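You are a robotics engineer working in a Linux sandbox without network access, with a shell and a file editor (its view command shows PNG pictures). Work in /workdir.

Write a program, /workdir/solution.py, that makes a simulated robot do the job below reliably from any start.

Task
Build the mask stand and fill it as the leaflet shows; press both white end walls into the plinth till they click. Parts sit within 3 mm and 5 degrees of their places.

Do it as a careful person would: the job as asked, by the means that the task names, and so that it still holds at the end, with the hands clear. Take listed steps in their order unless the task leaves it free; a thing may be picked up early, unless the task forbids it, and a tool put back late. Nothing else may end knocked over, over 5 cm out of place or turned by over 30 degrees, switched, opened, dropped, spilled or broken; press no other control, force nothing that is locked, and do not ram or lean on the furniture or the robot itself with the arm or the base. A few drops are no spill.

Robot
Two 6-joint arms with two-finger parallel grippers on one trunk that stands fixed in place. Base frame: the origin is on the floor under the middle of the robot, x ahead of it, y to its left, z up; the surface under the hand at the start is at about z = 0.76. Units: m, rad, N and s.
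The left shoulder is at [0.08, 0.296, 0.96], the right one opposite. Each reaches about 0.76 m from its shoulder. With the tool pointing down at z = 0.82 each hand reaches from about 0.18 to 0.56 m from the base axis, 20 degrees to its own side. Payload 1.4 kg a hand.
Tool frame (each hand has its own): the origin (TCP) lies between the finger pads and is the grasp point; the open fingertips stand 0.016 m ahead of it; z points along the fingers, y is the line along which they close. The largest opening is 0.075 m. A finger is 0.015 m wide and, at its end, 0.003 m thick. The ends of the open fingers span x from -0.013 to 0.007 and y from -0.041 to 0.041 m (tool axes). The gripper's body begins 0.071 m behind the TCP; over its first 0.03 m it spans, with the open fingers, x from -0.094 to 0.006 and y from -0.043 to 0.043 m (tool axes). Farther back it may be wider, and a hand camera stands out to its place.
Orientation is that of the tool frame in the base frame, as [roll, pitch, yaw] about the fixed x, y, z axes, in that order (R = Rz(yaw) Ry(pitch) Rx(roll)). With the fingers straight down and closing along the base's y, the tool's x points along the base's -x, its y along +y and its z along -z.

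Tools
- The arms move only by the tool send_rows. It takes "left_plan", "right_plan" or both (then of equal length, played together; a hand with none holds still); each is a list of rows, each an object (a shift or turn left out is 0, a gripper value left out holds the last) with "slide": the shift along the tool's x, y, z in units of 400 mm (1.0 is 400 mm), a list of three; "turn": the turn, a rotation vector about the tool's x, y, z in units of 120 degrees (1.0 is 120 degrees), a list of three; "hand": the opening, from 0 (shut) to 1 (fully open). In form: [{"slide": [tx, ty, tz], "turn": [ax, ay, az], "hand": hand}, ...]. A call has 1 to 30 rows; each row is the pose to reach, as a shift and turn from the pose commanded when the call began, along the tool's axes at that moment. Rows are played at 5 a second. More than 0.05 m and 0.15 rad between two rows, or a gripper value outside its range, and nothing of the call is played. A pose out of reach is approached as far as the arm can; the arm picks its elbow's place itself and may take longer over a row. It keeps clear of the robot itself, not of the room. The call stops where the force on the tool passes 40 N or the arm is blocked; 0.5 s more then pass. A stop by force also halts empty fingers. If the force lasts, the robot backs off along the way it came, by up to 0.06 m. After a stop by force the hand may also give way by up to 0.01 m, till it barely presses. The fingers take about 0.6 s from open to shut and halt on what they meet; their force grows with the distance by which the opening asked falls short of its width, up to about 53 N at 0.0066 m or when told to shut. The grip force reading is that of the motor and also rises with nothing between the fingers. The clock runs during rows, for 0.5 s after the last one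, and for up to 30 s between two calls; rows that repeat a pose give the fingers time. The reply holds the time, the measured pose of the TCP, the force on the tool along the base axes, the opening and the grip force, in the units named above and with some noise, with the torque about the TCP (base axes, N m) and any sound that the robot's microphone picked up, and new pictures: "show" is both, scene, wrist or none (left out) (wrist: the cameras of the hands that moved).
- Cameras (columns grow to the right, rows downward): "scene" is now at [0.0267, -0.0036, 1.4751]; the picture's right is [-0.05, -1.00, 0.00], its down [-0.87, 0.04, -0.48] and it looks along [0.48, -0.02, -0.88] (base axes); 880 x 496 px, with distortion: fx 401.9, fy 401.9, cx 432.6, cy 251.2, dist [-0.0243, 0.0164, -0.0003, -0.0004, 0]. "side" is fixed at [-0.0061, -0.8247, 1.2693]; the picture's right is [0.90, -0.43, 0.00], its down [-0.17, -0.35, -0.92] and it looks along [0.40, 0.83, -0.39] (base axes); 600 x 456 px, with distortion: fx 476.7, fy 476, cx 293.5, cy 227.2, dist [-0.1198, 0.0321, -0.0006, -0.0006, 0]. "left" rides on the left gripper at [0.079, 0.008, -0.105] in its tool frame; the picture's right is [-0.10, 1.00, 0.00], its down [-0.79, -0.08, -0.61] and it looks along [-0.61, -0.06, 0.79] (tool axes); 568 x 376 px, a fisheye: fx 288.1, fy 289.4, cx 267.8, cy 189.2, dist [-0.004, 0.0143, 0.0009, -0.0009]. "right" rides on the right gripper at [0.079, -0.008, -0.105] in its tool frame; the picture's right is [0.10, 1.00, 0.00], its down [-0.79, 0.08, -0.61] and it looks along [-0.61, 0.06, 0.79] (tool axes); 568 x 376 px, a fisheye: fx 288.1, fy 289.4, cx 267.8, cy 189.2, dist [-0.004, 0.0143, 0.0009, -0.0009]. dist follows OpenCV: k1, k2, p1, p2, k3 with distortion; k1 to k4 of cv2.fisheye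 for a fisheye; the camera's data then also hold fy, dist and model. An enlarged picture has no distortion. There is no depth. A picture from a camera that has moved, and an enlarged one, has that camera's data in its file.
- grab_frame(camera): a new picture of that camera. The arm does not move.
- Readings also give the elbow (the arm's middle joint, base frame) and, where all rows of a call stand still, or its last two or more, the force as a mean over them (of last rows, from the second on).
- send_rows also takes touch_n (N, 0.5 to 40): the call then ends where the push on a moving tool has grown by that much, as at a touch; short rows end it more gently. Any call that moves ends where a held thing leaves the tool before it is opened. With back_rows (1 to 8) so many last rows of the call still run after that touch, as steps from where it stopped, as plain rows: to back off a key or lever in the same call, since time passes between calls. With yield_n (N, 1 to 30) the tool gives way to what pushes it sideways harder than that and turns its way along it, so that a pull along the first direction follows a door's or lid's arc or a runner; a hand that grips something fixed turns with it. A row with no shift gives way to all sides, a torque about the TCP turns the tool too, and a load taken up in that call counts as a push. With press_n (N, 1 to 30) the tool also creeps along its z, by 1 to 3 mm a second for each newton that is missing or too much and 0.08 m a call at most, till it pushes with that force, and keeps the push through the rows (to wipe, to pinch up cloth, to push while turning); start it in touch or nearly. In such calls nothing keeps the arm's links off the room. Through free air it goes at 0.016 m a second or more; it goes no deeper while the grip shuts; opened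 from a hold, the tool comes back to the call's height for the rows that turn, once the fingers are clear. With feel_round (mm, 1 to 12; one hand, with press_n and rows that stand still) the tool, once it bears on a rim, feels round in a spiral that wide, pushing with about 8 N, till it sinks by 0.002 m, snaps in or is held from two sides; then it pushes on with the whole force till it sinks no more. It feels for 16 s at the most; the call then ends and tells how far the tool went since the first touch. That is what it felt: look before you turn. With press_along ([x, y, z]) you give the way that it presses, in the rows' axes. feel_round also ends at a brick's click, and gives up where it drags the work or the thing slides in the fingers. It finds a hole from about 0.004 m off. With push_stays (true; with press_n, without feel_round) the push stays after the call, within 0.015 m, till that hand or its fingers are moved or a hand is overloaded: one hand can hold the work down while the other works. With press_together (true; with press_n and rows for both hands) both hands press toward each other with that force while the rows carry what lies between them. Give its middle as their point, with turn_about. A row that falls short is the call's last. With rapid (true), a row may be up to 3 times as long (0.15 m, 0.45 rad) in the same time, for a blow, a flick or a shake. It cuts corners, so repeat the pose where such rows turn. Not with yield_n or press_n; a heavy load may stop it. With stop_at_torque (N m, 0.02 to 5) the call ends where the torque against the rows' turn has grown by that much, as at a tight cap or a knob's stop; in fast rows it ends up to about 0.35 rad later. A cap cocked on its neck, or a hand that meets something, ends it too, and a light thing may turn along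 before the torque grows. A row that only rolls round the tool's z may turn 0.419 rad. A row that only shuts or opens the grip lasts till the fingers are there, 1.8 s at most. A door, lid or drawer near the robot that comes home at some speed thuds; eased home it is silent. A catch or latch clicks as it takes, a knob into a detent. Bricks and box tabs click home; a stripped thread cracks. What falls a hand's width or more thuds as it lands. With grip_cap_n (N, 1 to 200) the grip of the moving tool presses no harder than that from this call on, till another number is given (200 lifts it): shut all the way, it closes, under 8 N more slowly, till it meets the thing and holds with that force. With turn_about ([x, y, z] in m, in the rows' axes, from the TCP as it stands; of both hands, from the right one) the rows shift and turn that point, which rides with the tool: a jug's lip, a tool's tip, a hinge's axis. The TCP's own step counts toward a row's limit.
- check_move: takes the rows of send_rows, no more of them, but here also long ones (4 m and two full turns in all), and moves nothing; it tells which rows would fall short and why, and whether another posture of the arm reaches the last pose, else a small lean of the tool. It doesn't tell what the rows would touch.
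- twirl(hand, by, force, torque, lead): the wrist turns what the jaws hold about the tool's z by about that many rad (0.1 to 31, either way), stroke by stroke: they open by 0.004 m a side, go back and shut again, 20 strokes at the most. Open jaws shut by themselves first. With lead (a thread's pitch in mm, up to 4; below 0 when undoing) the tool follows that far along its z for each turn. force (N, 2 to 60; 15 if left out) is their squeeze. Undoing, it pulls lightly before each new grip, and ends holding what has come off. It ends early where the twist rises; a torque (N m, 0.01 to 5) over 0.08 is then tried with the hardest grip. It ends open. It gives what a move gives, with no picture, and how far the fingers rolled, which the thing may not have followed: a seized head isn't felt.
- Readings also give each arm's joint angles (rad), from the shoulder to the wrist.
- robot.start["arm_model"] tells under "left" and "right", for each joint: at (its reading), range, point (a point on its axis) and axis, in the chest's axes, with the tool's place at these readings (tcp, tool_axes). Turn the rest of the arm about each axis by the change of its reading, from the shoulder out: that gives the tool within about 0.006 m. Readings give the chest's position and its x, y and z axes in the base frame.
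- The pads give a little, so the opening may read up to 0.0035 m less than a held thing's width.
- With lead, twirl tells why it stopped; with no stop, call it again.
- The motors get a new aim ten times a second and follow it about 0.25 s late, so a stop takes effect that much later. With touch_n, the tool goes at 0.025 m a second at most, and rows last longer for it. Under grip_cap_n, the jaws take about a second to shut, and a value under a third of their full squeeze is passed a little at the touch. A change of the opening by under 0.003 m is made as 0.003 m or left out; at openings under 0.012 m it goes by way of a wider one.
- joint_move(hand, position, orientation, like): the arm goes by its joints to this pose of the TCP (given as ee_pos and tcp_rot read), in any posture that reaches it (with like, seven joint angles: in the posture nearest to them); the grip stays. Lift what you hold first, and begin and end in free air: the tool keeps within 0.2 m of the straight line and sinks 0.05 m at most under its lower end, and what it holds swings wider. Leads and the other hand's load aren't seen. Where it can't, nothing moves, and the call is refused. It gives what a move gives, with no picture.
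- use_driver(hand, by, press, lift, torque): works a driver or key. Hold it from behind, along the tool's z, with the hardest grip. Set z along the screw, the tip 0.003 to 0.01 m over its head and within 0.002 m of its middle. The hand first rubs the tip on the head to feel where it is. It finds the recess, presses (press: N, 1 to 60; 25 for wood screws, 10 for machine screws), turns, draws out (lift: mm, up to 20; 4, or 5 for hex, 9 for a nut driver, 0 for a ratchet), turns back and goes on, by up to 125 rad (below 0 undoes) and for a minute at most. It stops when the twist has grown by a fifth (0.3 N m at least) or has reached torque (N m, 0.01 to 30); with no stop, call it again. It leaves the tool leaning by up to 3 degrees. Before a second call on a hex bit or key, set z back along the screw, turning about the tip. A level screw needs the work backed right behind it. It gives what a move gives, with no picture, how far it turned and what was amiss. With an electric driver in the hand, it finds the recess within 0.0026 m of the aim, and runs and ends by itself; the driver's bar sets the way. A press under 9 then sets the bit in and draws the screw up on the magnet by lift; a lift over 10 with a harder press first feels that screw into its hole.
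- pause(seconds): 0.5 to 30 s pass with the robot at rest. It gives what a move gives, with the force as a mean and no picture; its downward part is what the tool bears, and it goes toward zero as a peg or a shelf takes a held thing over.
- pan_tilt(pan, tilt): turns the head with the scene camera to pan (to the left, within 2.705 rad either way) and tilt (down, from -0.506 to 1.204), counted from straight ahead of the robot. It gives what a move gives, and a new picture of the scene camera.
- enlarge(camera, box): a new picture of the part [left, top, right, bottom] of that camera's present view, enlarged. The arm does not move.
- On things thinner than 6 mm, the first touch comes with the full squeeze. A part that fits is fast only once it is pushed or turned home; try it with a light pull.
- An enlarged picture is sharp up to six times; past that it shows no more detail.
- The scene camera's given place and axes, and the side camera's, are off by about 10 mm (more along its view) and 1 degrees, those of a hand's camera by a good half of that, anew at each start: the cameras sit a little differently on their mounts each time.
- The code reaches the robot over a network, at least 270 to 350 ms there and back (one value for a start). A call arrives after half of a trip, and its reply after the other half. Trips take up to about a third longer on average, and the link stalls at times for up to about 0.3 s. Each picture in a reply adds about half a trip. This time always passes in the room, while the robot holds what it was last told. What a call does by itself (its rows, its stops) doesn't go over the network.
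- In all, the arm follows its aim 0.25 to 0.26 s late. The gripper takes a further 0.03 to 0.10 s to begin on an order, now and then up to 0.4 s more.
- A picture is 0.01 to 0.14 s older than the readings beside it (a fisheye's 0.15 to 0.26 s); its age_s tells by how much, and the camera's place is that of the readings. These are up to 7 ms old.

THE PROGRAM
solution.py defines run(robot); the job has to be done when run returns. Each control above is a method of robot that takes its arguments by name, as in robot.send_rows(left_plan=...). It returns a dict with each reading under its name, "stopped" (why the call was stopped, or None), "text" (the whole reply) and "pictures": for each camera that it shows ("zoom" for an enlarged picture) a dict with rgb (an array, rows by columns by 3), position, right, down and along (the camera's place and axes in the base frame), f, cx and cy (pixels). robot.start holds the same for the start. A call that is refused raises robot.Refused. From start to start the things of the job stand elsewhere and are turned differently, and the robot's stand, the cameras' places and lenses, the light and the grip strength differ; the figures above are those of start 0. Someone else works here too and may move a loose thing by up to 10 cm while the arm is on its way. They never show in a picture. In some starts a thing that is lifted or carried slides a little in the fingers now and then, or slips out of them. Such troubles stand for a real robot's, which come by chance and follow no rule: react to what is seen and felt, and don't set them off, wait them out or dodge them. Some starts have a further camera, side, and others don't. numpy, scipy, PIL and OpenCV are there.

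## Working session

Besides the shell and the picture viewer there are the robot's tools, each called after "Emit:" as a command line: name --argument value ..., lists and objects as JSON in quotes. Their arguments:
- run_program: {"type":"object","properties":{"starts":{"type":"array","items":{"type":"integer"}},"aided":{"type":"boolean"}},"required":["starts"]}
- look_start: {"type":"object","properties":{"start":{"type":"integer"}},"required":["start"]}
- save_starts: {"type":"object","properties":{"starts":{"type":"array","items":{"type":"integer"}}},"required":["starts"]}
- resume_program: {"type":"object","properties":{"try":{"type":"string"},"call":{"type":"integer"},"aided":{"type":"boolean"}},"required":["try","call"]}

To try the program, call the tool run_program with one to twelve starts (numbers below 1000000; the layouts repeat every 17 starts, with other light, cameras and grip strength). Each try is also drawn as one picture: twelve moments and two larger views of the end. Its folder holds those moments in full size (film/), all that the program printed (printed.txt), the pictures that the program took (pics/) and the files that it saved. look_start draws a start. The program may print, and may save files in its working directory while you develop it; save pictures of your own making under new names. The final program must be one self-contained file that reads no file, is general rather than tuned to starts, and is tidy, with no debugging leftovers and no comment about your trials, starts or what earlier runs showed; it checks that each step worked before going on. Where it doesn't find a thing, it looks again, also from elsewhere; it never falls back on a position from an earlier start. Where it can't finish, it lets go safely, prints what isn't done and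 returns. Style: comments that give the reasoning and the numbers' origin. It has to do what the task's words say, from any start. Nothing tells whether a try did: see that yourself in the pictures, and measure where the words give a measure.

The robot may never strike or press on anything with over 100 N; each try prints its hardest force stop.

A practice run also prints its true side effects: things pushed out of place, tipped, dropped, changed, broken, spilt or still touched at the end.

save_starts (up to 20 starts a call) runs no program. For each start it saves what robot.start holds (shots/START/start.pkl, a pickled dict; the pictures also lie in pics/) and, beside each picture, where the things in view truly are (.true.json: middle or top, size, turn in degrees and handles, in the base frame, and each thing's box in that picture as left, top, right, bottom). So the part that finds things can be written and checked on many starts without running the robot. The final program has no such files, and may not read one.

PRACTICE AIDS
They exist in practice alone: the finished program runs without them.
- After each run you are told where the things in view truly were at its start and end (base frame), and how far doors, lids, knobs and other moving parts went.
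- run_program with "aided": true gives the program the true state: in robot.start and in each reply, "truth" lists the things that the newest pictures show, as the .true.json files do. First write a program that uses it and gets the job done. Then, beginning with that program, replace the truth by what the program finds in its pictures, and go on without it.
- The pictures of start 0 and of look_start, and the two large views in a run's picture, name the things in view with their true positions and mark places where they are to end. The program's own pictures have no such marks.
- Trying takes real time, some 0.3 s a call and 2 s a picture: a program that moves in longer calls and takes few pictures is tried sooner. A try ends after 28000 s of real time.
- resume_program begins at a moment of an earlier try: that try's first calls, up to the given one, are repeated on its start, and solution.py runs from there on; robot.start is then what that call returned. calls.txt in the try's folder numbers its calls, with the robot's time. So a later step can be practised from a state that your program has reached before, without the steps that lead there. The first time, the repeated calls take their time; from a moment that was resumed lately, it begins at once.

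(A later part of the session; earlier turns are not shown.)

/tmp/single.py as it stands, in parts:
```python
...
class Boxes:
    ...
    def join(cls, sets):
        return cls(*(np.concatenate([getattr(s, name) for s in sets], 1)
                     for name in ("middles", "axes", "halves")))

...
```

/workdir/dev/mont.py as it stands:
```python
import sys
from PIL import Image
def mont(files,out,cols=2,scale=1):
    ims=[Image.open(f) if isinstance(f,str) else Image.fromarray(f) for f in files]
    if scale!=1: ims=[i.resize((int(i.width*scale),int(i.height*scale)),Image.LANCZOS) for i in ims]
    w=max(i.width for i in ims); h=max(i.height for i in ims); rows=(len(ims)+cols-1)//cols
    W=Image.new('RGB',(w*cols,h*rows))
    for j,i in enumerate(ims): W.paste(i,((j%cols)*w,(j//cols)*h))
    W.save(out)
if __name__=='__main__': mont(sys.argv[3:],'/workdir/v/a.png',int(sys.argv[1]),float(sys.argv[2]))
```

View /workdir/v/a.png

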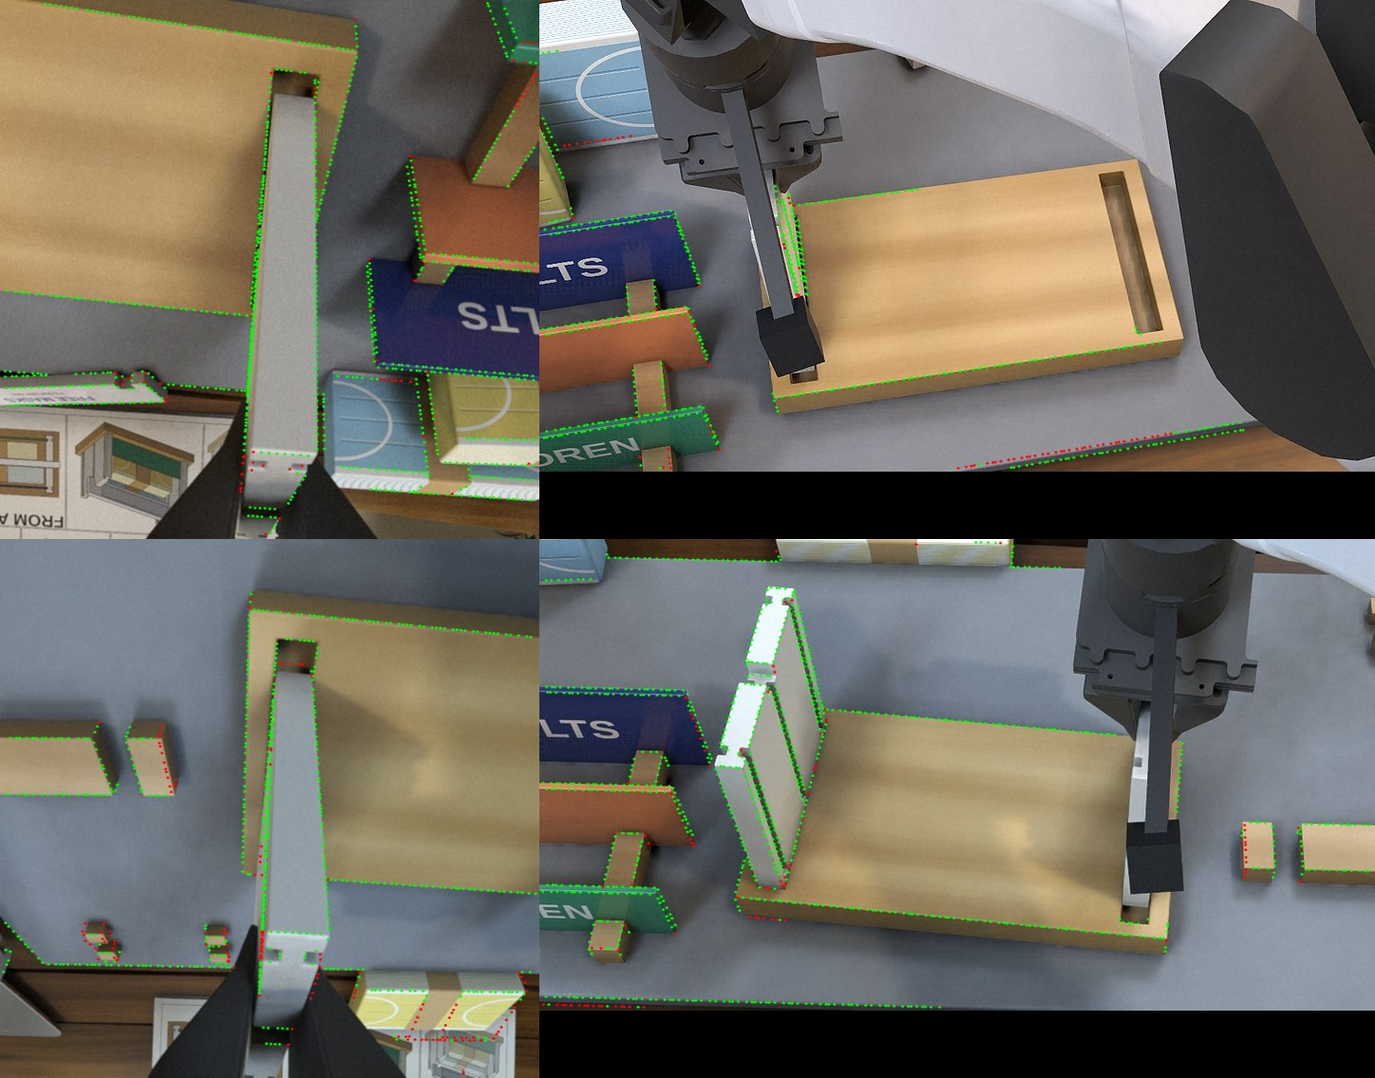

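```bash
cd /workdir; grep -v "^cand\|^[0-9]* [lr] [0-9]" runs/053_start151/log.txt | sed -n 8,52p | cut -c1-250; ls runs/053_start151/film; ls runs/053_start151/[ou]0[0-4]*
```

```text
checkpoint 014 call 14
== t=64 ['left wall']
16 r f q [-0.69  0.05  1.59  1.36  1.51 -0.02] move [-1302   -27  -329   748   -30    26] err [-2 -1  3 -7 -2  0] sag [ 1 -1 -2  4  1  1] [0.7 -0.8 -0.4 | -0.1 -0.3 -0.1] 
lying [  3.13 124.92  -9.97   4.4  -25.06 -11.47] [0.93 0.   0.36]
stroker left 11.3 [ 0.76  0.05 -0.64] [ 0.07 -1.   -0.  ]
19 l f q [0.27 1.05 1.08 0.15 1.84 1.77] move [  952  1163  -642 -1080   287  1863] err [ 3  7  5 -2  1  1] sag [-1 -5 -2  1  1  0] [-1.9 -1.4 -6.0 | 0.2 0.5 -0.1] 
  [21] look l d[1.1 -3.5 -4.3 | 1.8 2.5 1.6] all:426/0.89 yellowb:321/0.88  0.3s
lying [  3.01 124.94 -10.35   3.4  -25.06 -10.93] [0.93 0.   0.36]
22 l f q [0.23 1.21 0.87 0.13 1.78 1.74] move [ -38  170 -215  -21  -61  -30] err [-2 -6  4  0  1 -2] sag [-1 -2 -4  1  1  1] [0.1 1.3 2.3 | 0.1 -0.1 0.1] 
start [0.16 1.26 2.29]
23 l f q [0.24 1.22 0.87 0.13 1.78 1.74] move [ 2  6 -4  0 -1  2] err [-1 -3  7 -2  0  2] sag [ 0  0 -8  2  1 -1] [-0.6 1.0 -0.4 | -0.1 0.1 0.1] 
start [-0.6   0.97 -0.37]
25 l c q [0.27 0.86 1.49 0.03 1.8  1.75] move [  39 -365  630 -109   25    6] err [-5 11 -9  8 -3  0] sag [ 0  0 -8  2  1 -1] [0.6 2.4 -4.2 | 0.0 0.6 0.1] 
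end [-26.33   8.37 -51.54]
26 l c q [0.27 0.86 1.46 0.07 1.8  1.75] move [ -1 -11 -23  34  -1  -1] err [ 0 10 -6  4 -1  2] sag [ 0  0 -8  2  1 -1] [0.0 -0.1 -3.9 | -0.0 0.4 0.1] 
27 l c q [0.29 0.74 1.58 0.08 1.81 1.76] move [  19 -133  116   14   12   12] err [-1 10 -3  0  2 -4] sag [ 0  0 -8  2  1 -1] [0.1 1.0 -4.6 | 0.3 0.4 -0.0] 
checkpoint 027 call 27
== t=110 ['left wall']
29 l f q [-0.72 -0.11  1.71  1.23  1.54 -0.13] move [-1001  -846   140  1144  -271 -1883] err [-1 -4 -4  1  0 -4] sag [ 1  1 -6  2  1  1] [-0.1 0.6 2.2 | 0.3 -0.3 -0.2] 
lying [  1.72 125.48 -10.5    2.07 -24.52 -10.64] [0.97 0.   0.25]
stroker left 7.5 [ 0.48 -0.72 -0.5 ] [ 0.58  0.69 -0.43]
33 l f q [ 0.11  1.28  0.65  0.31  0.87 -1.61] move [  824  1388 -1066  -913  -678 -1480] err [ 4  1  2 -5  3  1] sag [-1  1 -7  4  0  1] [-0.2 -2.4 -0.9 | 0.1 -0.1 -0.1] 
  [35] look l d[-4.0 5.5 -1.7 | -0.6 0.4 -0.4] all:620/0.93 yellowb:388/0.98  0.4s
lying [  1.26 -24.65  -9.58   1.99 125.35 -10.72] [ 0.97 -0.    0.25]
  [36] stopped in row 16 (left hand): the force on the tool passed its limit at 40 N (the readings are from after the stop); the commanded pose is now the measured one
36 l f q [ 0.13  1.45  0.53  0.23  0.91 -1.62] move [  26  187 -219   15   32   20] err [ -8 -14 102 -95   9 -31] sag [-1  1 -7  4  0  1] [0.7 7.4 -16.3 | 1.2 -1.7 0.1] 
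trouble the left arm was stopped: stopped in row 16 (left hand): the force on the tool passed its limit at 40 N (the readings are from after the stop); the commanded pose is now the measured one
checkpoint 041 call 41
== t=147 ['left wall']
43 l f q [-0.71 -0.11  1.72  1.23  1.55 -0.13] move [ -839 -1548  1227   987   642  1492] err [-1  5 -7  4 -2 -3] sag [-1 -1 -4  2  0  2] [0.5 0.6 0.5 | -0.1 0.1 -0.1] 
plan left wall 3.2
46 r f q [ 0.34 -0.06  2.37 -0.06  1.83  0.24] move [ 1025  -116   776 -1419   315   257] err [-2  6  0 -7 -2 -2] sag [ 1 -3 -1  7  2  2] [1.1 -0.1 -1.0 | -0.0 -0.1 0.1] 
  [48] look r d[-5.2 -2.4 1.7 | 0.3 -0.4 0.3] all:1786/0.89 leftwal:675/0.90  0.7s
49 r f q [ 0.35  0.14  2.48 -0.36  1.84  0.25] move [   7  195  116 -303   11    9] err [ 1  5 -1  0  3  1] sag [ 1 -6 -1  7  1  2] [-0.3 0.1 -1.6 | -0.1 0.2 -0.1] 
  [50] look r d[-2.0 -2.0 0.8 | -0.2 -0.0 -0.3] all:840/0.90 leftwal:335/0.93  0.6s
51 r f q [ 0.34  0.14  2.5  -0.39  1.79  0.21] move [ -9  -7  21 -31 -52 -37] err [ 0  2 -2  4 -1 -2] sag [ 1 -6  0  5  1  3] [-0.2 -0.0 -0.7 | -0.1 0.2 0.1] 
54 r f q [ 0.33  0.04  2.45 -0.22  1.79  0.2 ] move [  0 -97 -54 150   0   0] err [-1  4  7 17  0  0] sag [ 1 -8 -3 -2  1  3] [-5.5 -2.3 -6.8 | -0.5 1.5 -0.1] foot [448.6 -198.0 791.6 | 0.0 0.0 0.0]
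  [56] look r d[0.0 0.5 -0.2 | 0.1 0.0 0.3] all:1840/0.86 leftwal:612/0.78  grip[-0.5 5.7 -1.4 | -0.6 -0.1 1.0] sd[0.2 0.0 0.1 | 0.0 0.2 0.0] 1.1s
drop 0
58 r f q [1.01 1.01 0.85 0.66 2.33 0.73] move [  672   969 -1620   889   542   529] err [ 0 -5 17 -8 -7  0] sag [  1  -6 -11   1   4   3] [-1.7 -0.4 -2.7 | -0.0 0.4 0.3] foot [480.3 168.9 809.4 | 0.0 0.0 0.0]
  [60] look r d[0.3 1.4 -9.1 | -0.3 0.2 0.5] all:1432/0.78 plinth:233/0.84 leftwal:299/0.89  grip[-1.3 1.4 -0.2 | -1.2 -0.2 -3.7] sd[0.5 0.2 0.2 | 0.1 0.5 0.1] 1.0s
skid 0.29 6
61 r f q [1.04 0.96 1.04 0.46 2.48 0.74] move [  37  -57  185 -202  156    9] err [ 1  6  0  4 -4 -6] sag [  1  -9 -11  -1   6   5] [-1.2 -0.6 -4.1 | -0.7 0.5 0.3] foot [486.2 166.0 801.6 | 0.0 0.0 0.0]
  [63] look r d[2.3 -1.1 -0.4 | 0.0 -0.1 -0.1] all:1525/0.76 plinth:281/0.85 leftwal:388/0.78  grip[-0.2 3.1 -1.4 | 0.7 0.0 0.2] sd[0.5 0.1 0.3 | 0.1 0.3 0.1] 1.0s
64 r f q [1.05 0.95 1.04 0.48 2.48 0.76] move [ 6 -3 -3 17 -1 23] err [-1  1  5  4 -2 -2] sag [  1  -9 -13  -2   7   6] [-0.8 -1.5 -2.8 | -0.5 0.4 0.1] foot [487.0 165.6 800.9 | 0.0 0.0 0.0]
00_0s.png
01_63s.png
02_116s.png
03_159s.png
04_236s.png
05_337s.png
06_483s.png
07_669s.png
08_919s.png
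09_1085s.png
10_1271s.png
11_1482s.png
runs/053_start151/o009.jpg
runs/053_start151/o014.jpg
runs/053_start151/o021.jpg
runs/053_start151/o035.jpg
runs/053_start151/o048.jpg
```

```bash
cd /workdir; grep "^cand leaflet\|^cand yellow" runs/053_start151/log.txt | head -24; R=runs/053_start151; python3 dev/mont.py 2 0.75 $R/o021.jpg $R/o035.jpg $R/pics/009_zoom.png $(ls $R/pics/*zoom.png | sed -n 9p)
```

```text
cand leaflet 105 0.82 122 0.61 [765.09  36.52 761.2 ]
cand leaflet 80 0.46 59 0.65 [765.83 141.26 760.72]
cand leaflet 86 0.70 42 0.74 [1036.15   46.87  760.69]
cand leaflet 86 0.73 27 0.77 [1036.6    12.72  760.65]
cand yellow bundle 90 1.00 61 0.82 [674.9  129.96 774.84]
cand yellow bundle 110 0.70 43 0.65 [707.49 132.9  766.98]
cand yellow bundle 119 0.61 39 0.70 [666.67 130.94 778.31]
cand yellow bundle 118 0.71 38 0.79 [695.5  131.84 771.77]
cand yellow bundle 81 0.99 52 0.85 [674.93 130.77 775.44]
cand yellow bundle 118 0.64 32 0.76 [689.93 131.88 772.07]
cand yellow bundle 59 0.86 21 0.77 [664.13 129.77 782.72]
cand yellow bundle 115 0.69 27 0.75 [703.8  133.91 767.8 ]
cand leaflet 95 0.87 168 0.61 [767.48  38.75 761.11]
cand yellow bundle 85 0.88 53 0.79 [678.89 132.05 774.42]
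cand yellow bundle 105 0.87 27 0.77 [757.1  131.32 775.66]
cand leaflet 95 0.85 187 0.63 [789.31  36.9  761.08]
cand leaflet 89 0.65 8 0.63 [1010.48  129.42  760.82]
cand leaflet 87 0.63 44 0.68 [1007.36   56.21  760.93]
cand leaflet 87 0.68 14 0.74 [1007.42   15.79  760.81]Traceback (most recent call last):
  File "/workdir/dev/mont.py", line 10, in <module>
    if __name__=='__main__': mont(sys.argv[3:],'/workdir/v/a.png',int(sys.argv[1]),float(sys.argv[2]))
                             ~~~~^^^^^^^^^^^^^^^^^^^^^^^^^^^^^^^^^^^^^^^^^^^^^^^^^^^^^^^^^^^^^^^^^^^^^
  File "/workdir/dev/mont.py", line 4, in mont
    ims=[Image.open(f) if isinstance(f,str) else Image.fromarray(f) for f in files]
         ~~~~~~~~~~^^^
    fp = builtins.open(filename, "rb")
FileNotFoundError: [Errno 2] No such file or directory: 'runs/053_start151/pics/009_zoom.png'
```

View /workdir/v/a.png

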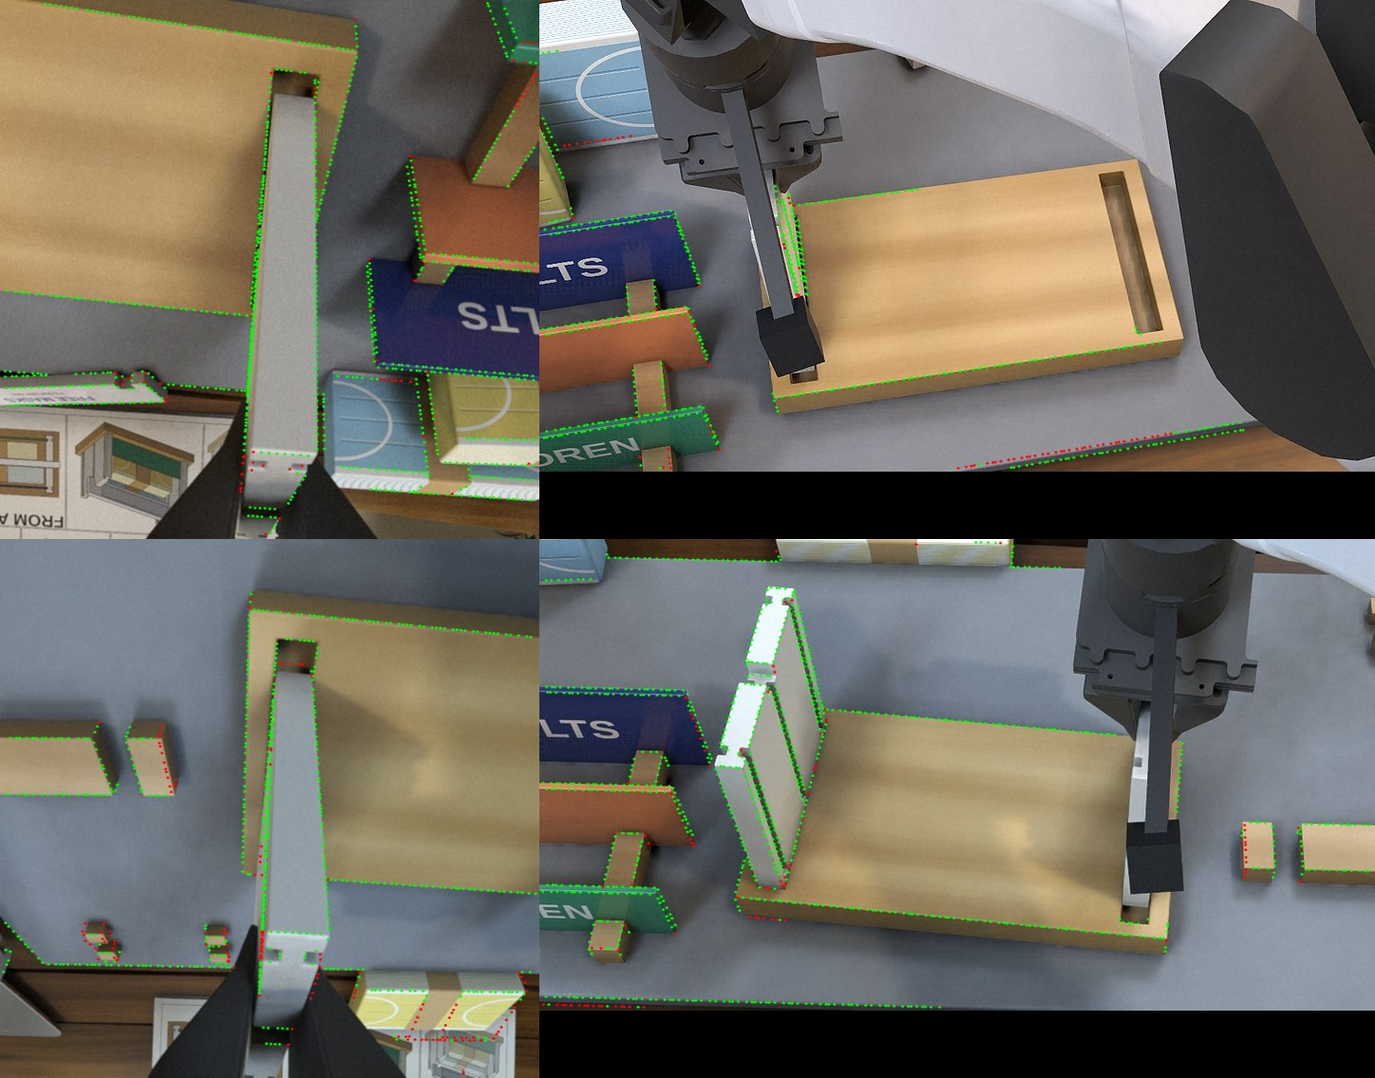

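```bash
cd /workdir; rm v/a.png; R=runs/053_start151; ls $R/pics/*zoom.png | head -12 | tr '\n' ' '; python3 dev/mont.py 2 0.7 $R/o021.jpg $R/o035.jpg $(ls $R/pics/*zoom.png | sed -n 2p) $(ls $R/pics/*zoom.png | sed -n 10p)
```

```text
runs/053_start151/pics/007_zoom.png runs/053_start151/pics/008_zoom.png runs/053_start151/pics/012_zoom.png runs/053_start151/pics/013_zoom.png runs/053_start151/pics/019_zoom.png runs/053_start151/pics/020_zoom.png runs/053_start151/pics/024_zoom.png runs/053_start151/pics/028_zoom.png runs/053_start151/pics/029_zoom.png runs/053_start151/pics/042_zoom.png runs/053_start151/pics/043_zoom.png runs/053_start151/pics/047_zoom.png 
```

View /workdir/v/a.png

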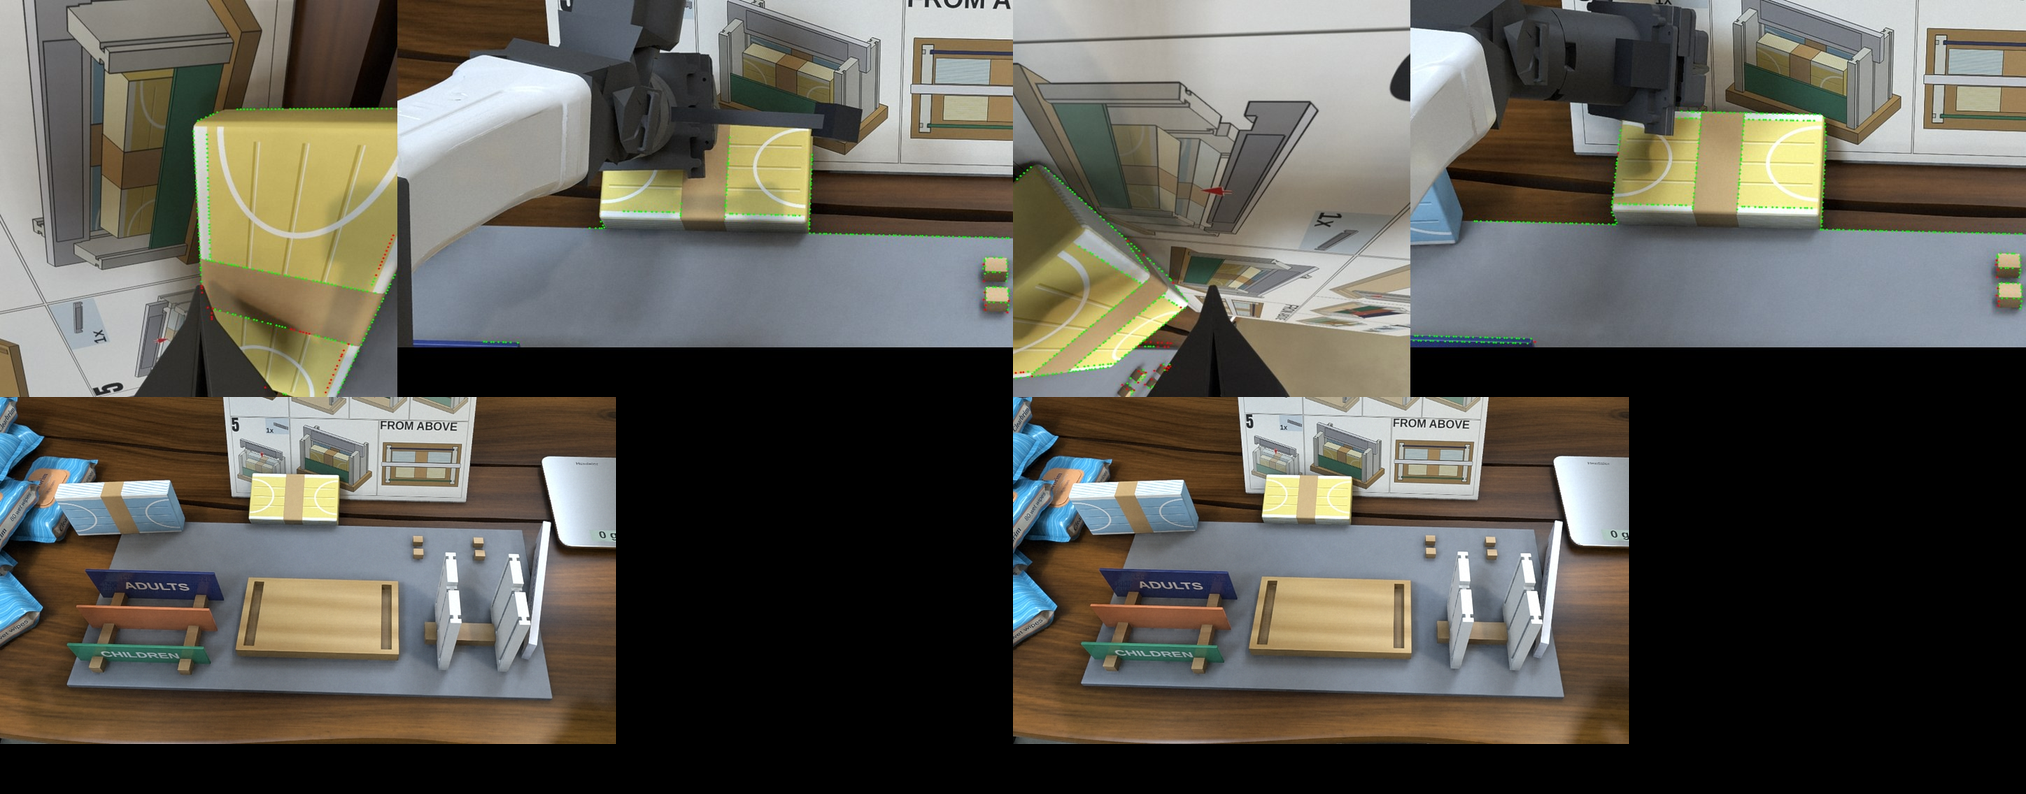

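```bash
cd /workdir; for r in runs/04[2-5]_* runs/053_*; do if grep -q "^stroker" $r/log.txt 2>/dev/null; then s=${r##*start}; echo "== $r L$((s%17))"; grep "^stroker\|^end \|^lying" $r/log.txt | python3 -c "
import sys,re,math
rise=None
for l in sys.stdin:
    v=[float(x) for x in re.findall(r'-?\d[\d.]*',l)]
    if l.startswith('lying'): rise=math.degrees(math.asin(v[-1])); x=v[0]
    elif l.startswith('stroker'): s=' '.join(l.split()[1:])
    else: print('   x %.0f rise %.0f'%(x,rise),s,'end',v)
" | head -4; fi; done; sed -n 1,84p src/20_kinematics.py | grep -n "limits\|def spare" -A3 | head -40
```

```text
== runs/043_start100 L15
   x 4 rise 21 left 5.4 [ 0.5 -0.7 -0.5] [ 0.56 0.71 -0.43] end [2.12, -0.64, -2.71]
== runs/043_start117 L15
   x 5 rise 14 left 18.6 [ 0.82 0.06 -0.57] [ 0.07 -1. -0. ] end [-34.36, 12.47, -70.15]
== runs/043_start83 L15
   x 4 rise 17 left 8.2 [ 0.77 0.03 -0.64] [ 0.04 -1. -0. ] end [-30.21, 9.66, -60.04]
== runs/043_start90 L5
   x -14 rise -6 left 1.7 [ 0.57 0.05 -0.82] [-0.09 1. -0. ] end [0.02, -0.36, -6.13]
   x 5 rise -1 left 6.2 [ 0.48 0.31 -0.82] [ 0.12 -0.95 -0.29] end [-26.69, 2.14, -33.41]
   x 1 rise 0 left 4.2 [ 0.36 0.22 -0.91] [ 0.07 -0.98 -0.21] end [3.57, -1.13, -1.18]
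== runs/043_start97 L12
   x 3 rise 12 left 4.2 [ 0.29 -0.76 -0.57] [ 0.29 0.64 -0.71] end [-21.87, 10.65, -41.79]
   x -0 rise 0 left 5.3 [ 0.27 -0.72 -0.64] [ 0.27 0.7 -0.66] end [6.57, 0.36, -2.87]
== runs/045_start115 L13
   x 7 rise 21 left 1.4 [ 0.26 -0.02 -0.97] [-0.06 -1. -0. ] end [6.3, 0.77, -1.57]
== runs/045_start117 L15
   x 4 rise 22 left 6.8 [ 0.73 -0.22 -0.64] [-0.28 -0.96 -0. ] end [2.46, 0.65, -1.37]
== runs/045_start134 L15
   x 3 rise 21 left 11.4 [ 0.76 0.06 -0.64] [ 0.08 -1. -0. ] end [1.74, -1.31, -1.6]
== runs/053_start141 L5
   x -14 rise -5 right 1.4 [ 0.42 0.76 -0.5 ] [ 0.64 -0.64 -0.43] end [2.67, -1.53, 6.34]
   x 3 rise 1 left 6.4 [ 0.5 -0.07 -0.87] [ 0.14 0.99 -0. ] end [-25.01, 2.03, -32.01]
   x -0 rise 1 left 4.4 [ 0.36 0.22 -0.91] [ 0.07 -0.98 -0.21] end [1.83, 0.37, -2.27]
== runs/053_start148 L12
   x 2 rise 12 left 4.3 [ 0.3 -0.76 -0.57] [ 0.28 0.64 -0.71] end [-20.91, 11.08, -42.14]
   x -0 rise 1 left 5.7 [ 0.28 -0.71 -0.64] [ 0.26 0.7 -0.66] end [6.18, 1.74, -2.93]
== runs/053_start149 L13
   x 7 rise 21 left 1.4 [ 0.26 -0.02 -0.97] [-0.07 -1. -0. ] end [6.72, 0.71, -0.69]
== runs/053_start151 L15
   x 3 rise 21 left 11.3 [ 0.76 0.05 -0.64] [ 0.07 -1. -0. ] end [-26.33, 8.37, -51.54]
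   x 0 rise 1 left 24.1 [ 0.76 0.05 -0.64] [ 0.07 -1. -0. ] end [-26.88, 6.95, -56.49]
== runs/053_start152 L16
   x -9 rise -5 left 1.2 [ 0.26 0.04 -0.97] [-0.33 -0.93 -0.13] end [0.89, 0.72, 5.07]
   x 73 rise 1 left 6.6 [ 0.5 0.05 -0.87] [-0.09 1. -0. ] end [2.72, -0.47, -1.86]
17:        self.limits = np.array(model["range"])[self.USED]
18-        self.points = apply(chest, np.array(model["point"])[self.USED])
19-        self.axes = unit(np.array(model["axis"])[self.USED] @ chest[:3, :3].T)
20-        axes = Rotation.from_matrix(np.array(model["tool_axes"]).T)
--
80:    def spare(self, q):
81-        """The least distance (rad) to a joint's limit; below 0 out of reach.
82-        A nearly straight elbow follows badly, so that counts as a limit too."""
83:        slack = np.minimum(q - self.limits[:, 0], self.limits[:, 1] - q)
84-        return np.minimum(slack.min(1), q[:, 2] - 0.45)
```

```bash
cd /workdir; grep -l "not where it was\|^stale" runs/04[3-9]*/log.txt runs/05*/log.txt | while read f; do echo $f $(grep "not where it was\|^stale" $f | cut -c1-40 | head -4 | tr '\n' ';'); done; cat dev/ed.py; cat src/10_geometry.py | grep "^def \|^[A-Z]"
```

```text
runs/053_start140/log.txt stale plinth 169 0.3254437869822485;stale blue panel 60 0.4666666666666667;stale orange panel 56 0.4285714285714285;stale green panel 54 0.5740740740740741;
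runs/053_start148/log.txt stale plinth 182 0.37362637362637363;stale blue panel 66 0.5757575757575758;stale orange panel 65 0.4461538461538462;stale green panel 62 0.5967741935483871;
def sub(path, old, new, count=1):
    path='/workdir/src/'+path; s=open(path).read()
    assert old in s, (path, old[:60])
    open(path,'w').write(s.replace(old,new,count))
def between(path,a,b,new):
    path='/workdir/src/'+path; s=open(path).read(); i=s.index(a); j=s.index(b,i) if b else len(s)
    open(path,'w').write(s[:i]+new+s[j:])
MM = 0.001
DEG = np.pi / 180
X, Y, Z = np.eye(3)
def turn(vector):
def turn_vector(R):
def pose(R=np.eye(3), p=(0, 0, 0)):
def at(x=0.0, y=0.0, z=0.0):
def spin(axis, angle):
def turned_about(point, axis, angle):
def inverse(T):
def apply(T, points):
def unit(v):
def shifted(T, by):
def nudged(T, step):
def gap(A, B):
def apart(A, B):
def line(A, B, shift, angle):
def heading(v):
def wrapped(angle):
def angle_about(axis, a, b):
def rotated(v, axis, angle):
DOWN = pose(np.diag([-1.0, 1.0, -1.0]))
HALF_TURN = spin(Z, np.pi)
```

```bash
cd /workdir; wc -l src/*.py; ls; ls dev | head -100
```

```text
   110 src/10_geometry.py
    84 src/20_kinematics.py
   145 src/30_shapes.py
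    51 src/35_parts.py
   243 src/40_vision.py
    81 src/50_clearance.py
   244 src/55_search.py
   244 src/60_arm.py
   126 src/65_route.py
   269 src/70_bench.py
   249 src/80_grips.py
   119 src/85_survey.py
   325 src/87_fingertips.py
   371 src/90_steps.py
    80 src/99_run.py
  2741 total
dev
pics
runs
shots
solution.py
src
start0
v
__pycache__
base.py
bias.pkl
build.py
bundles.py
camsA.pkl
camsB.pkl
e1.py
e2.py
e3.py
ed.py
ev.sh
far.py
flow.py
layouts.py
lg.sh
lib.py
mont.py
press.py
press2.py
press3.py
resume.txt
s1.py
s2.py
s3.py
s4.py
s5.py
s6.py
seg.sh
shim.py
single_v1.py
stand.py
t1.py
t10.py
t11.py
t12.py
t13.py
t14.py
t15.py
t16.py
t17.py
t18.py
t19.py
t2.py
t20.py
t21.py
t22.py
t23.py
t24.py
t25.py
t26.py
t27.py
t28.py
t29.py
t3.py
t30.py
t31.py
t32.py
t4.py
t40.py
t41.py
t42.py
t43.py
t44.py
t45.py
t46.py
t47.py
t48.py
t49.py
t5.py
t50.py
t51.py
t52.py
t53.py
t54.py
t55.py
t6.py
t7.py
t8.py
t9.py
tr.sh
walls.py
walls2.py
```

```bash
cd /workdir; cat src/85_survey.py
```

```text
# ---------------------------------------------------------------- surveying

def identify(bench, thing, view):
    """Search one view for a thing. Its pose is set, or left None."""
    thing.T = None
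    board, is_part = bench.board, thing in bench.parts
    rolls = [0, 90 * DEG] if is_part else [LEAFLET_LEAN * (thing is bench.leaflet)]
    near = ((bench.plinth, 0.06) if thing is board
            else None if board.T is None else (board, 0.2 if is_part else 0.3))
    search = Search(view, thing, bench.things, board)
    bodies = [view.camera, bench.plinth, thing]
    before = best = [body.T for body in bodies]
    highest = 0
    for guess in search.candidates(rolls, near, bench.rng):
        set_poses(bodies, before[:2] + [guess])
        if thing is board:
            fit = bench.aim_head(view, 1)
        else:
            riders = [t for t in bench.things if thing in (t, t.carrier)]
            fit = Fit([view], riders, bench.things, [thing], [bench.prior(thing)])
        (count, share), (odds, hue) = fit.support(), search.judge(thing.T)
        print("cand", thing.name, count, "%.2f %.0f %.2f" % (share, odds, hue), thing.T[:3, 3] / MM)
        # Real finds reach at least a third more than these limits.
        if (count > 45 and share > (0.6 if is_part else 0.45) and hue > 0.3
                and odds > 28 and odds * share * hue > highest):
            highest, best = odds * share * hue, [body.T for body in bodies]
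    set_poses(bodies, best)
    return highest > 0


def look_at(bench, arm, target):
    """Hold the open hand well above all parts, its camera on a point."""
    bearing = heading(target - arm.chain.shoulder)
    hands = np.array([at(*target) @ spin(Z, bearing + yaw * DEG) @ spin(Y, -tilt * DEG)
                      @ DOWN @ at(0.045, 0, -0.23)
                      for yaw in (0, -25, 25) for tilt in (20, 30, 10, 40, 0)])
    bench.park(bench.other(arm))
    costs = awkwardness(arm, hands, arm.WIDEST, bench.obstacles(arm), 15 * MM)
    if costs.min() == np.inf:
        raise Trouble(f"the {arm.side} hand can't look there")
    bench.travel(arm, hands[np.argmin(costs + 0.02 * np.arange(len(hands)))], arm.WIDEST)


def find_board(bench):
    """Find the plinth, the board under it and the leaflet behind them; turn
    the head if they are not in view."""
    for aim in (None, (0, 1.0), (0.4, 0.9), (-0.4, 0.9), (0, 0.7)):
        if aim:
            reply = bench.robot.call("pan_tilt", pan=aim[0], tilt=aim[1])
            bench.lens = reply["pictures"]["scene"]
            bench.head.T = camera_pose(bench.lens)
        view = bench.head_view()
        if identify(bench, bench.plinth, view) and identify(bench, bench.board, view):
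            identify(bench, bench.leaflet, view)
            return
    raise Trouble("the plinth and its board are not to be seen")


def get_ready(bench):
    """Find everything, and learn how cameras and arms sit in the room."""
    bench.park_both()
    find_board(bench)
    view = bench.board_view()
    bench.aim_head(view, 0.3)
    for part in bench.panels + bench.walls + bench.bundles + [bench.rail]:
        identify(bench, part, view)
    bench.aim_head(view, 0.2)
    for arm, side in zip(bench.arms, (1, -1)):
        for y in (0.06, 0.14, 0):
            with suppress(Trouble):
                look_at(bench, arm, apply(bench.plinth.T, [0, side * y, 0]))
                if bench.calibrate_mount(arm, bench.hand_view(arm)):
                    break
        bench.look(arm, [bench.plinth])


def drop_stale(bench, view):
    """Follow the loose things that have shifted, and forget those that are
    gone. What is mostly hidden tells nothing."""
    for thing in [bench.plinth] + bench.parts:
        if thing.T is None or thing.carrier or bench.holder(thing):
            continue
        seen = [t for t in bench.things if thing in (t, t.carrier)]
        for prior in (Prior(thing, thing.T, 0.01, 0.01), bench.prior(thing, 2)):
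            fit = Fit([view], seen, bench.things, [thing], [prior])
            count, share = fit.support()
            if share > 0.6 or count < 30 or shows(fit, thing, 0.6):
                break
        else:
            print("stale", thing.name, count, share)
            thing.T = None


def survey(bench):
    """Bring all poses up to date. What the scene camera can't find is looked
    for with the hands' cameras, along both sides of the board."""
    bench.park_both()
    view = bench.board_view()
    drop_stale(bench, view)

    def search(view):
        for thing in [bench.plinth] + bench.parts:
            if thing.local is None:
                identify(bench, thing, view)
        return all(thing.local is not None for thing in [bench.plinth] + bench.parts)

    if search(view):
        return
    for x, y in ((0, -0.3), (0.17, -0.1), (0.17, 0.1), (0.05, 0.28), (-0.1, 0.05), (-0.15, -0.2)):
        arm = bench.left if y > 0 else bench.right
        if arm.load:
            continue
        with suppress(Trouble):
            look_at(bench, arm, apply(bench.board.T, [x, y, 0]))
            bench.look(arm)
            if search(bench.hand_view(arm, bench.WIDE_BOX)):
                return
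```

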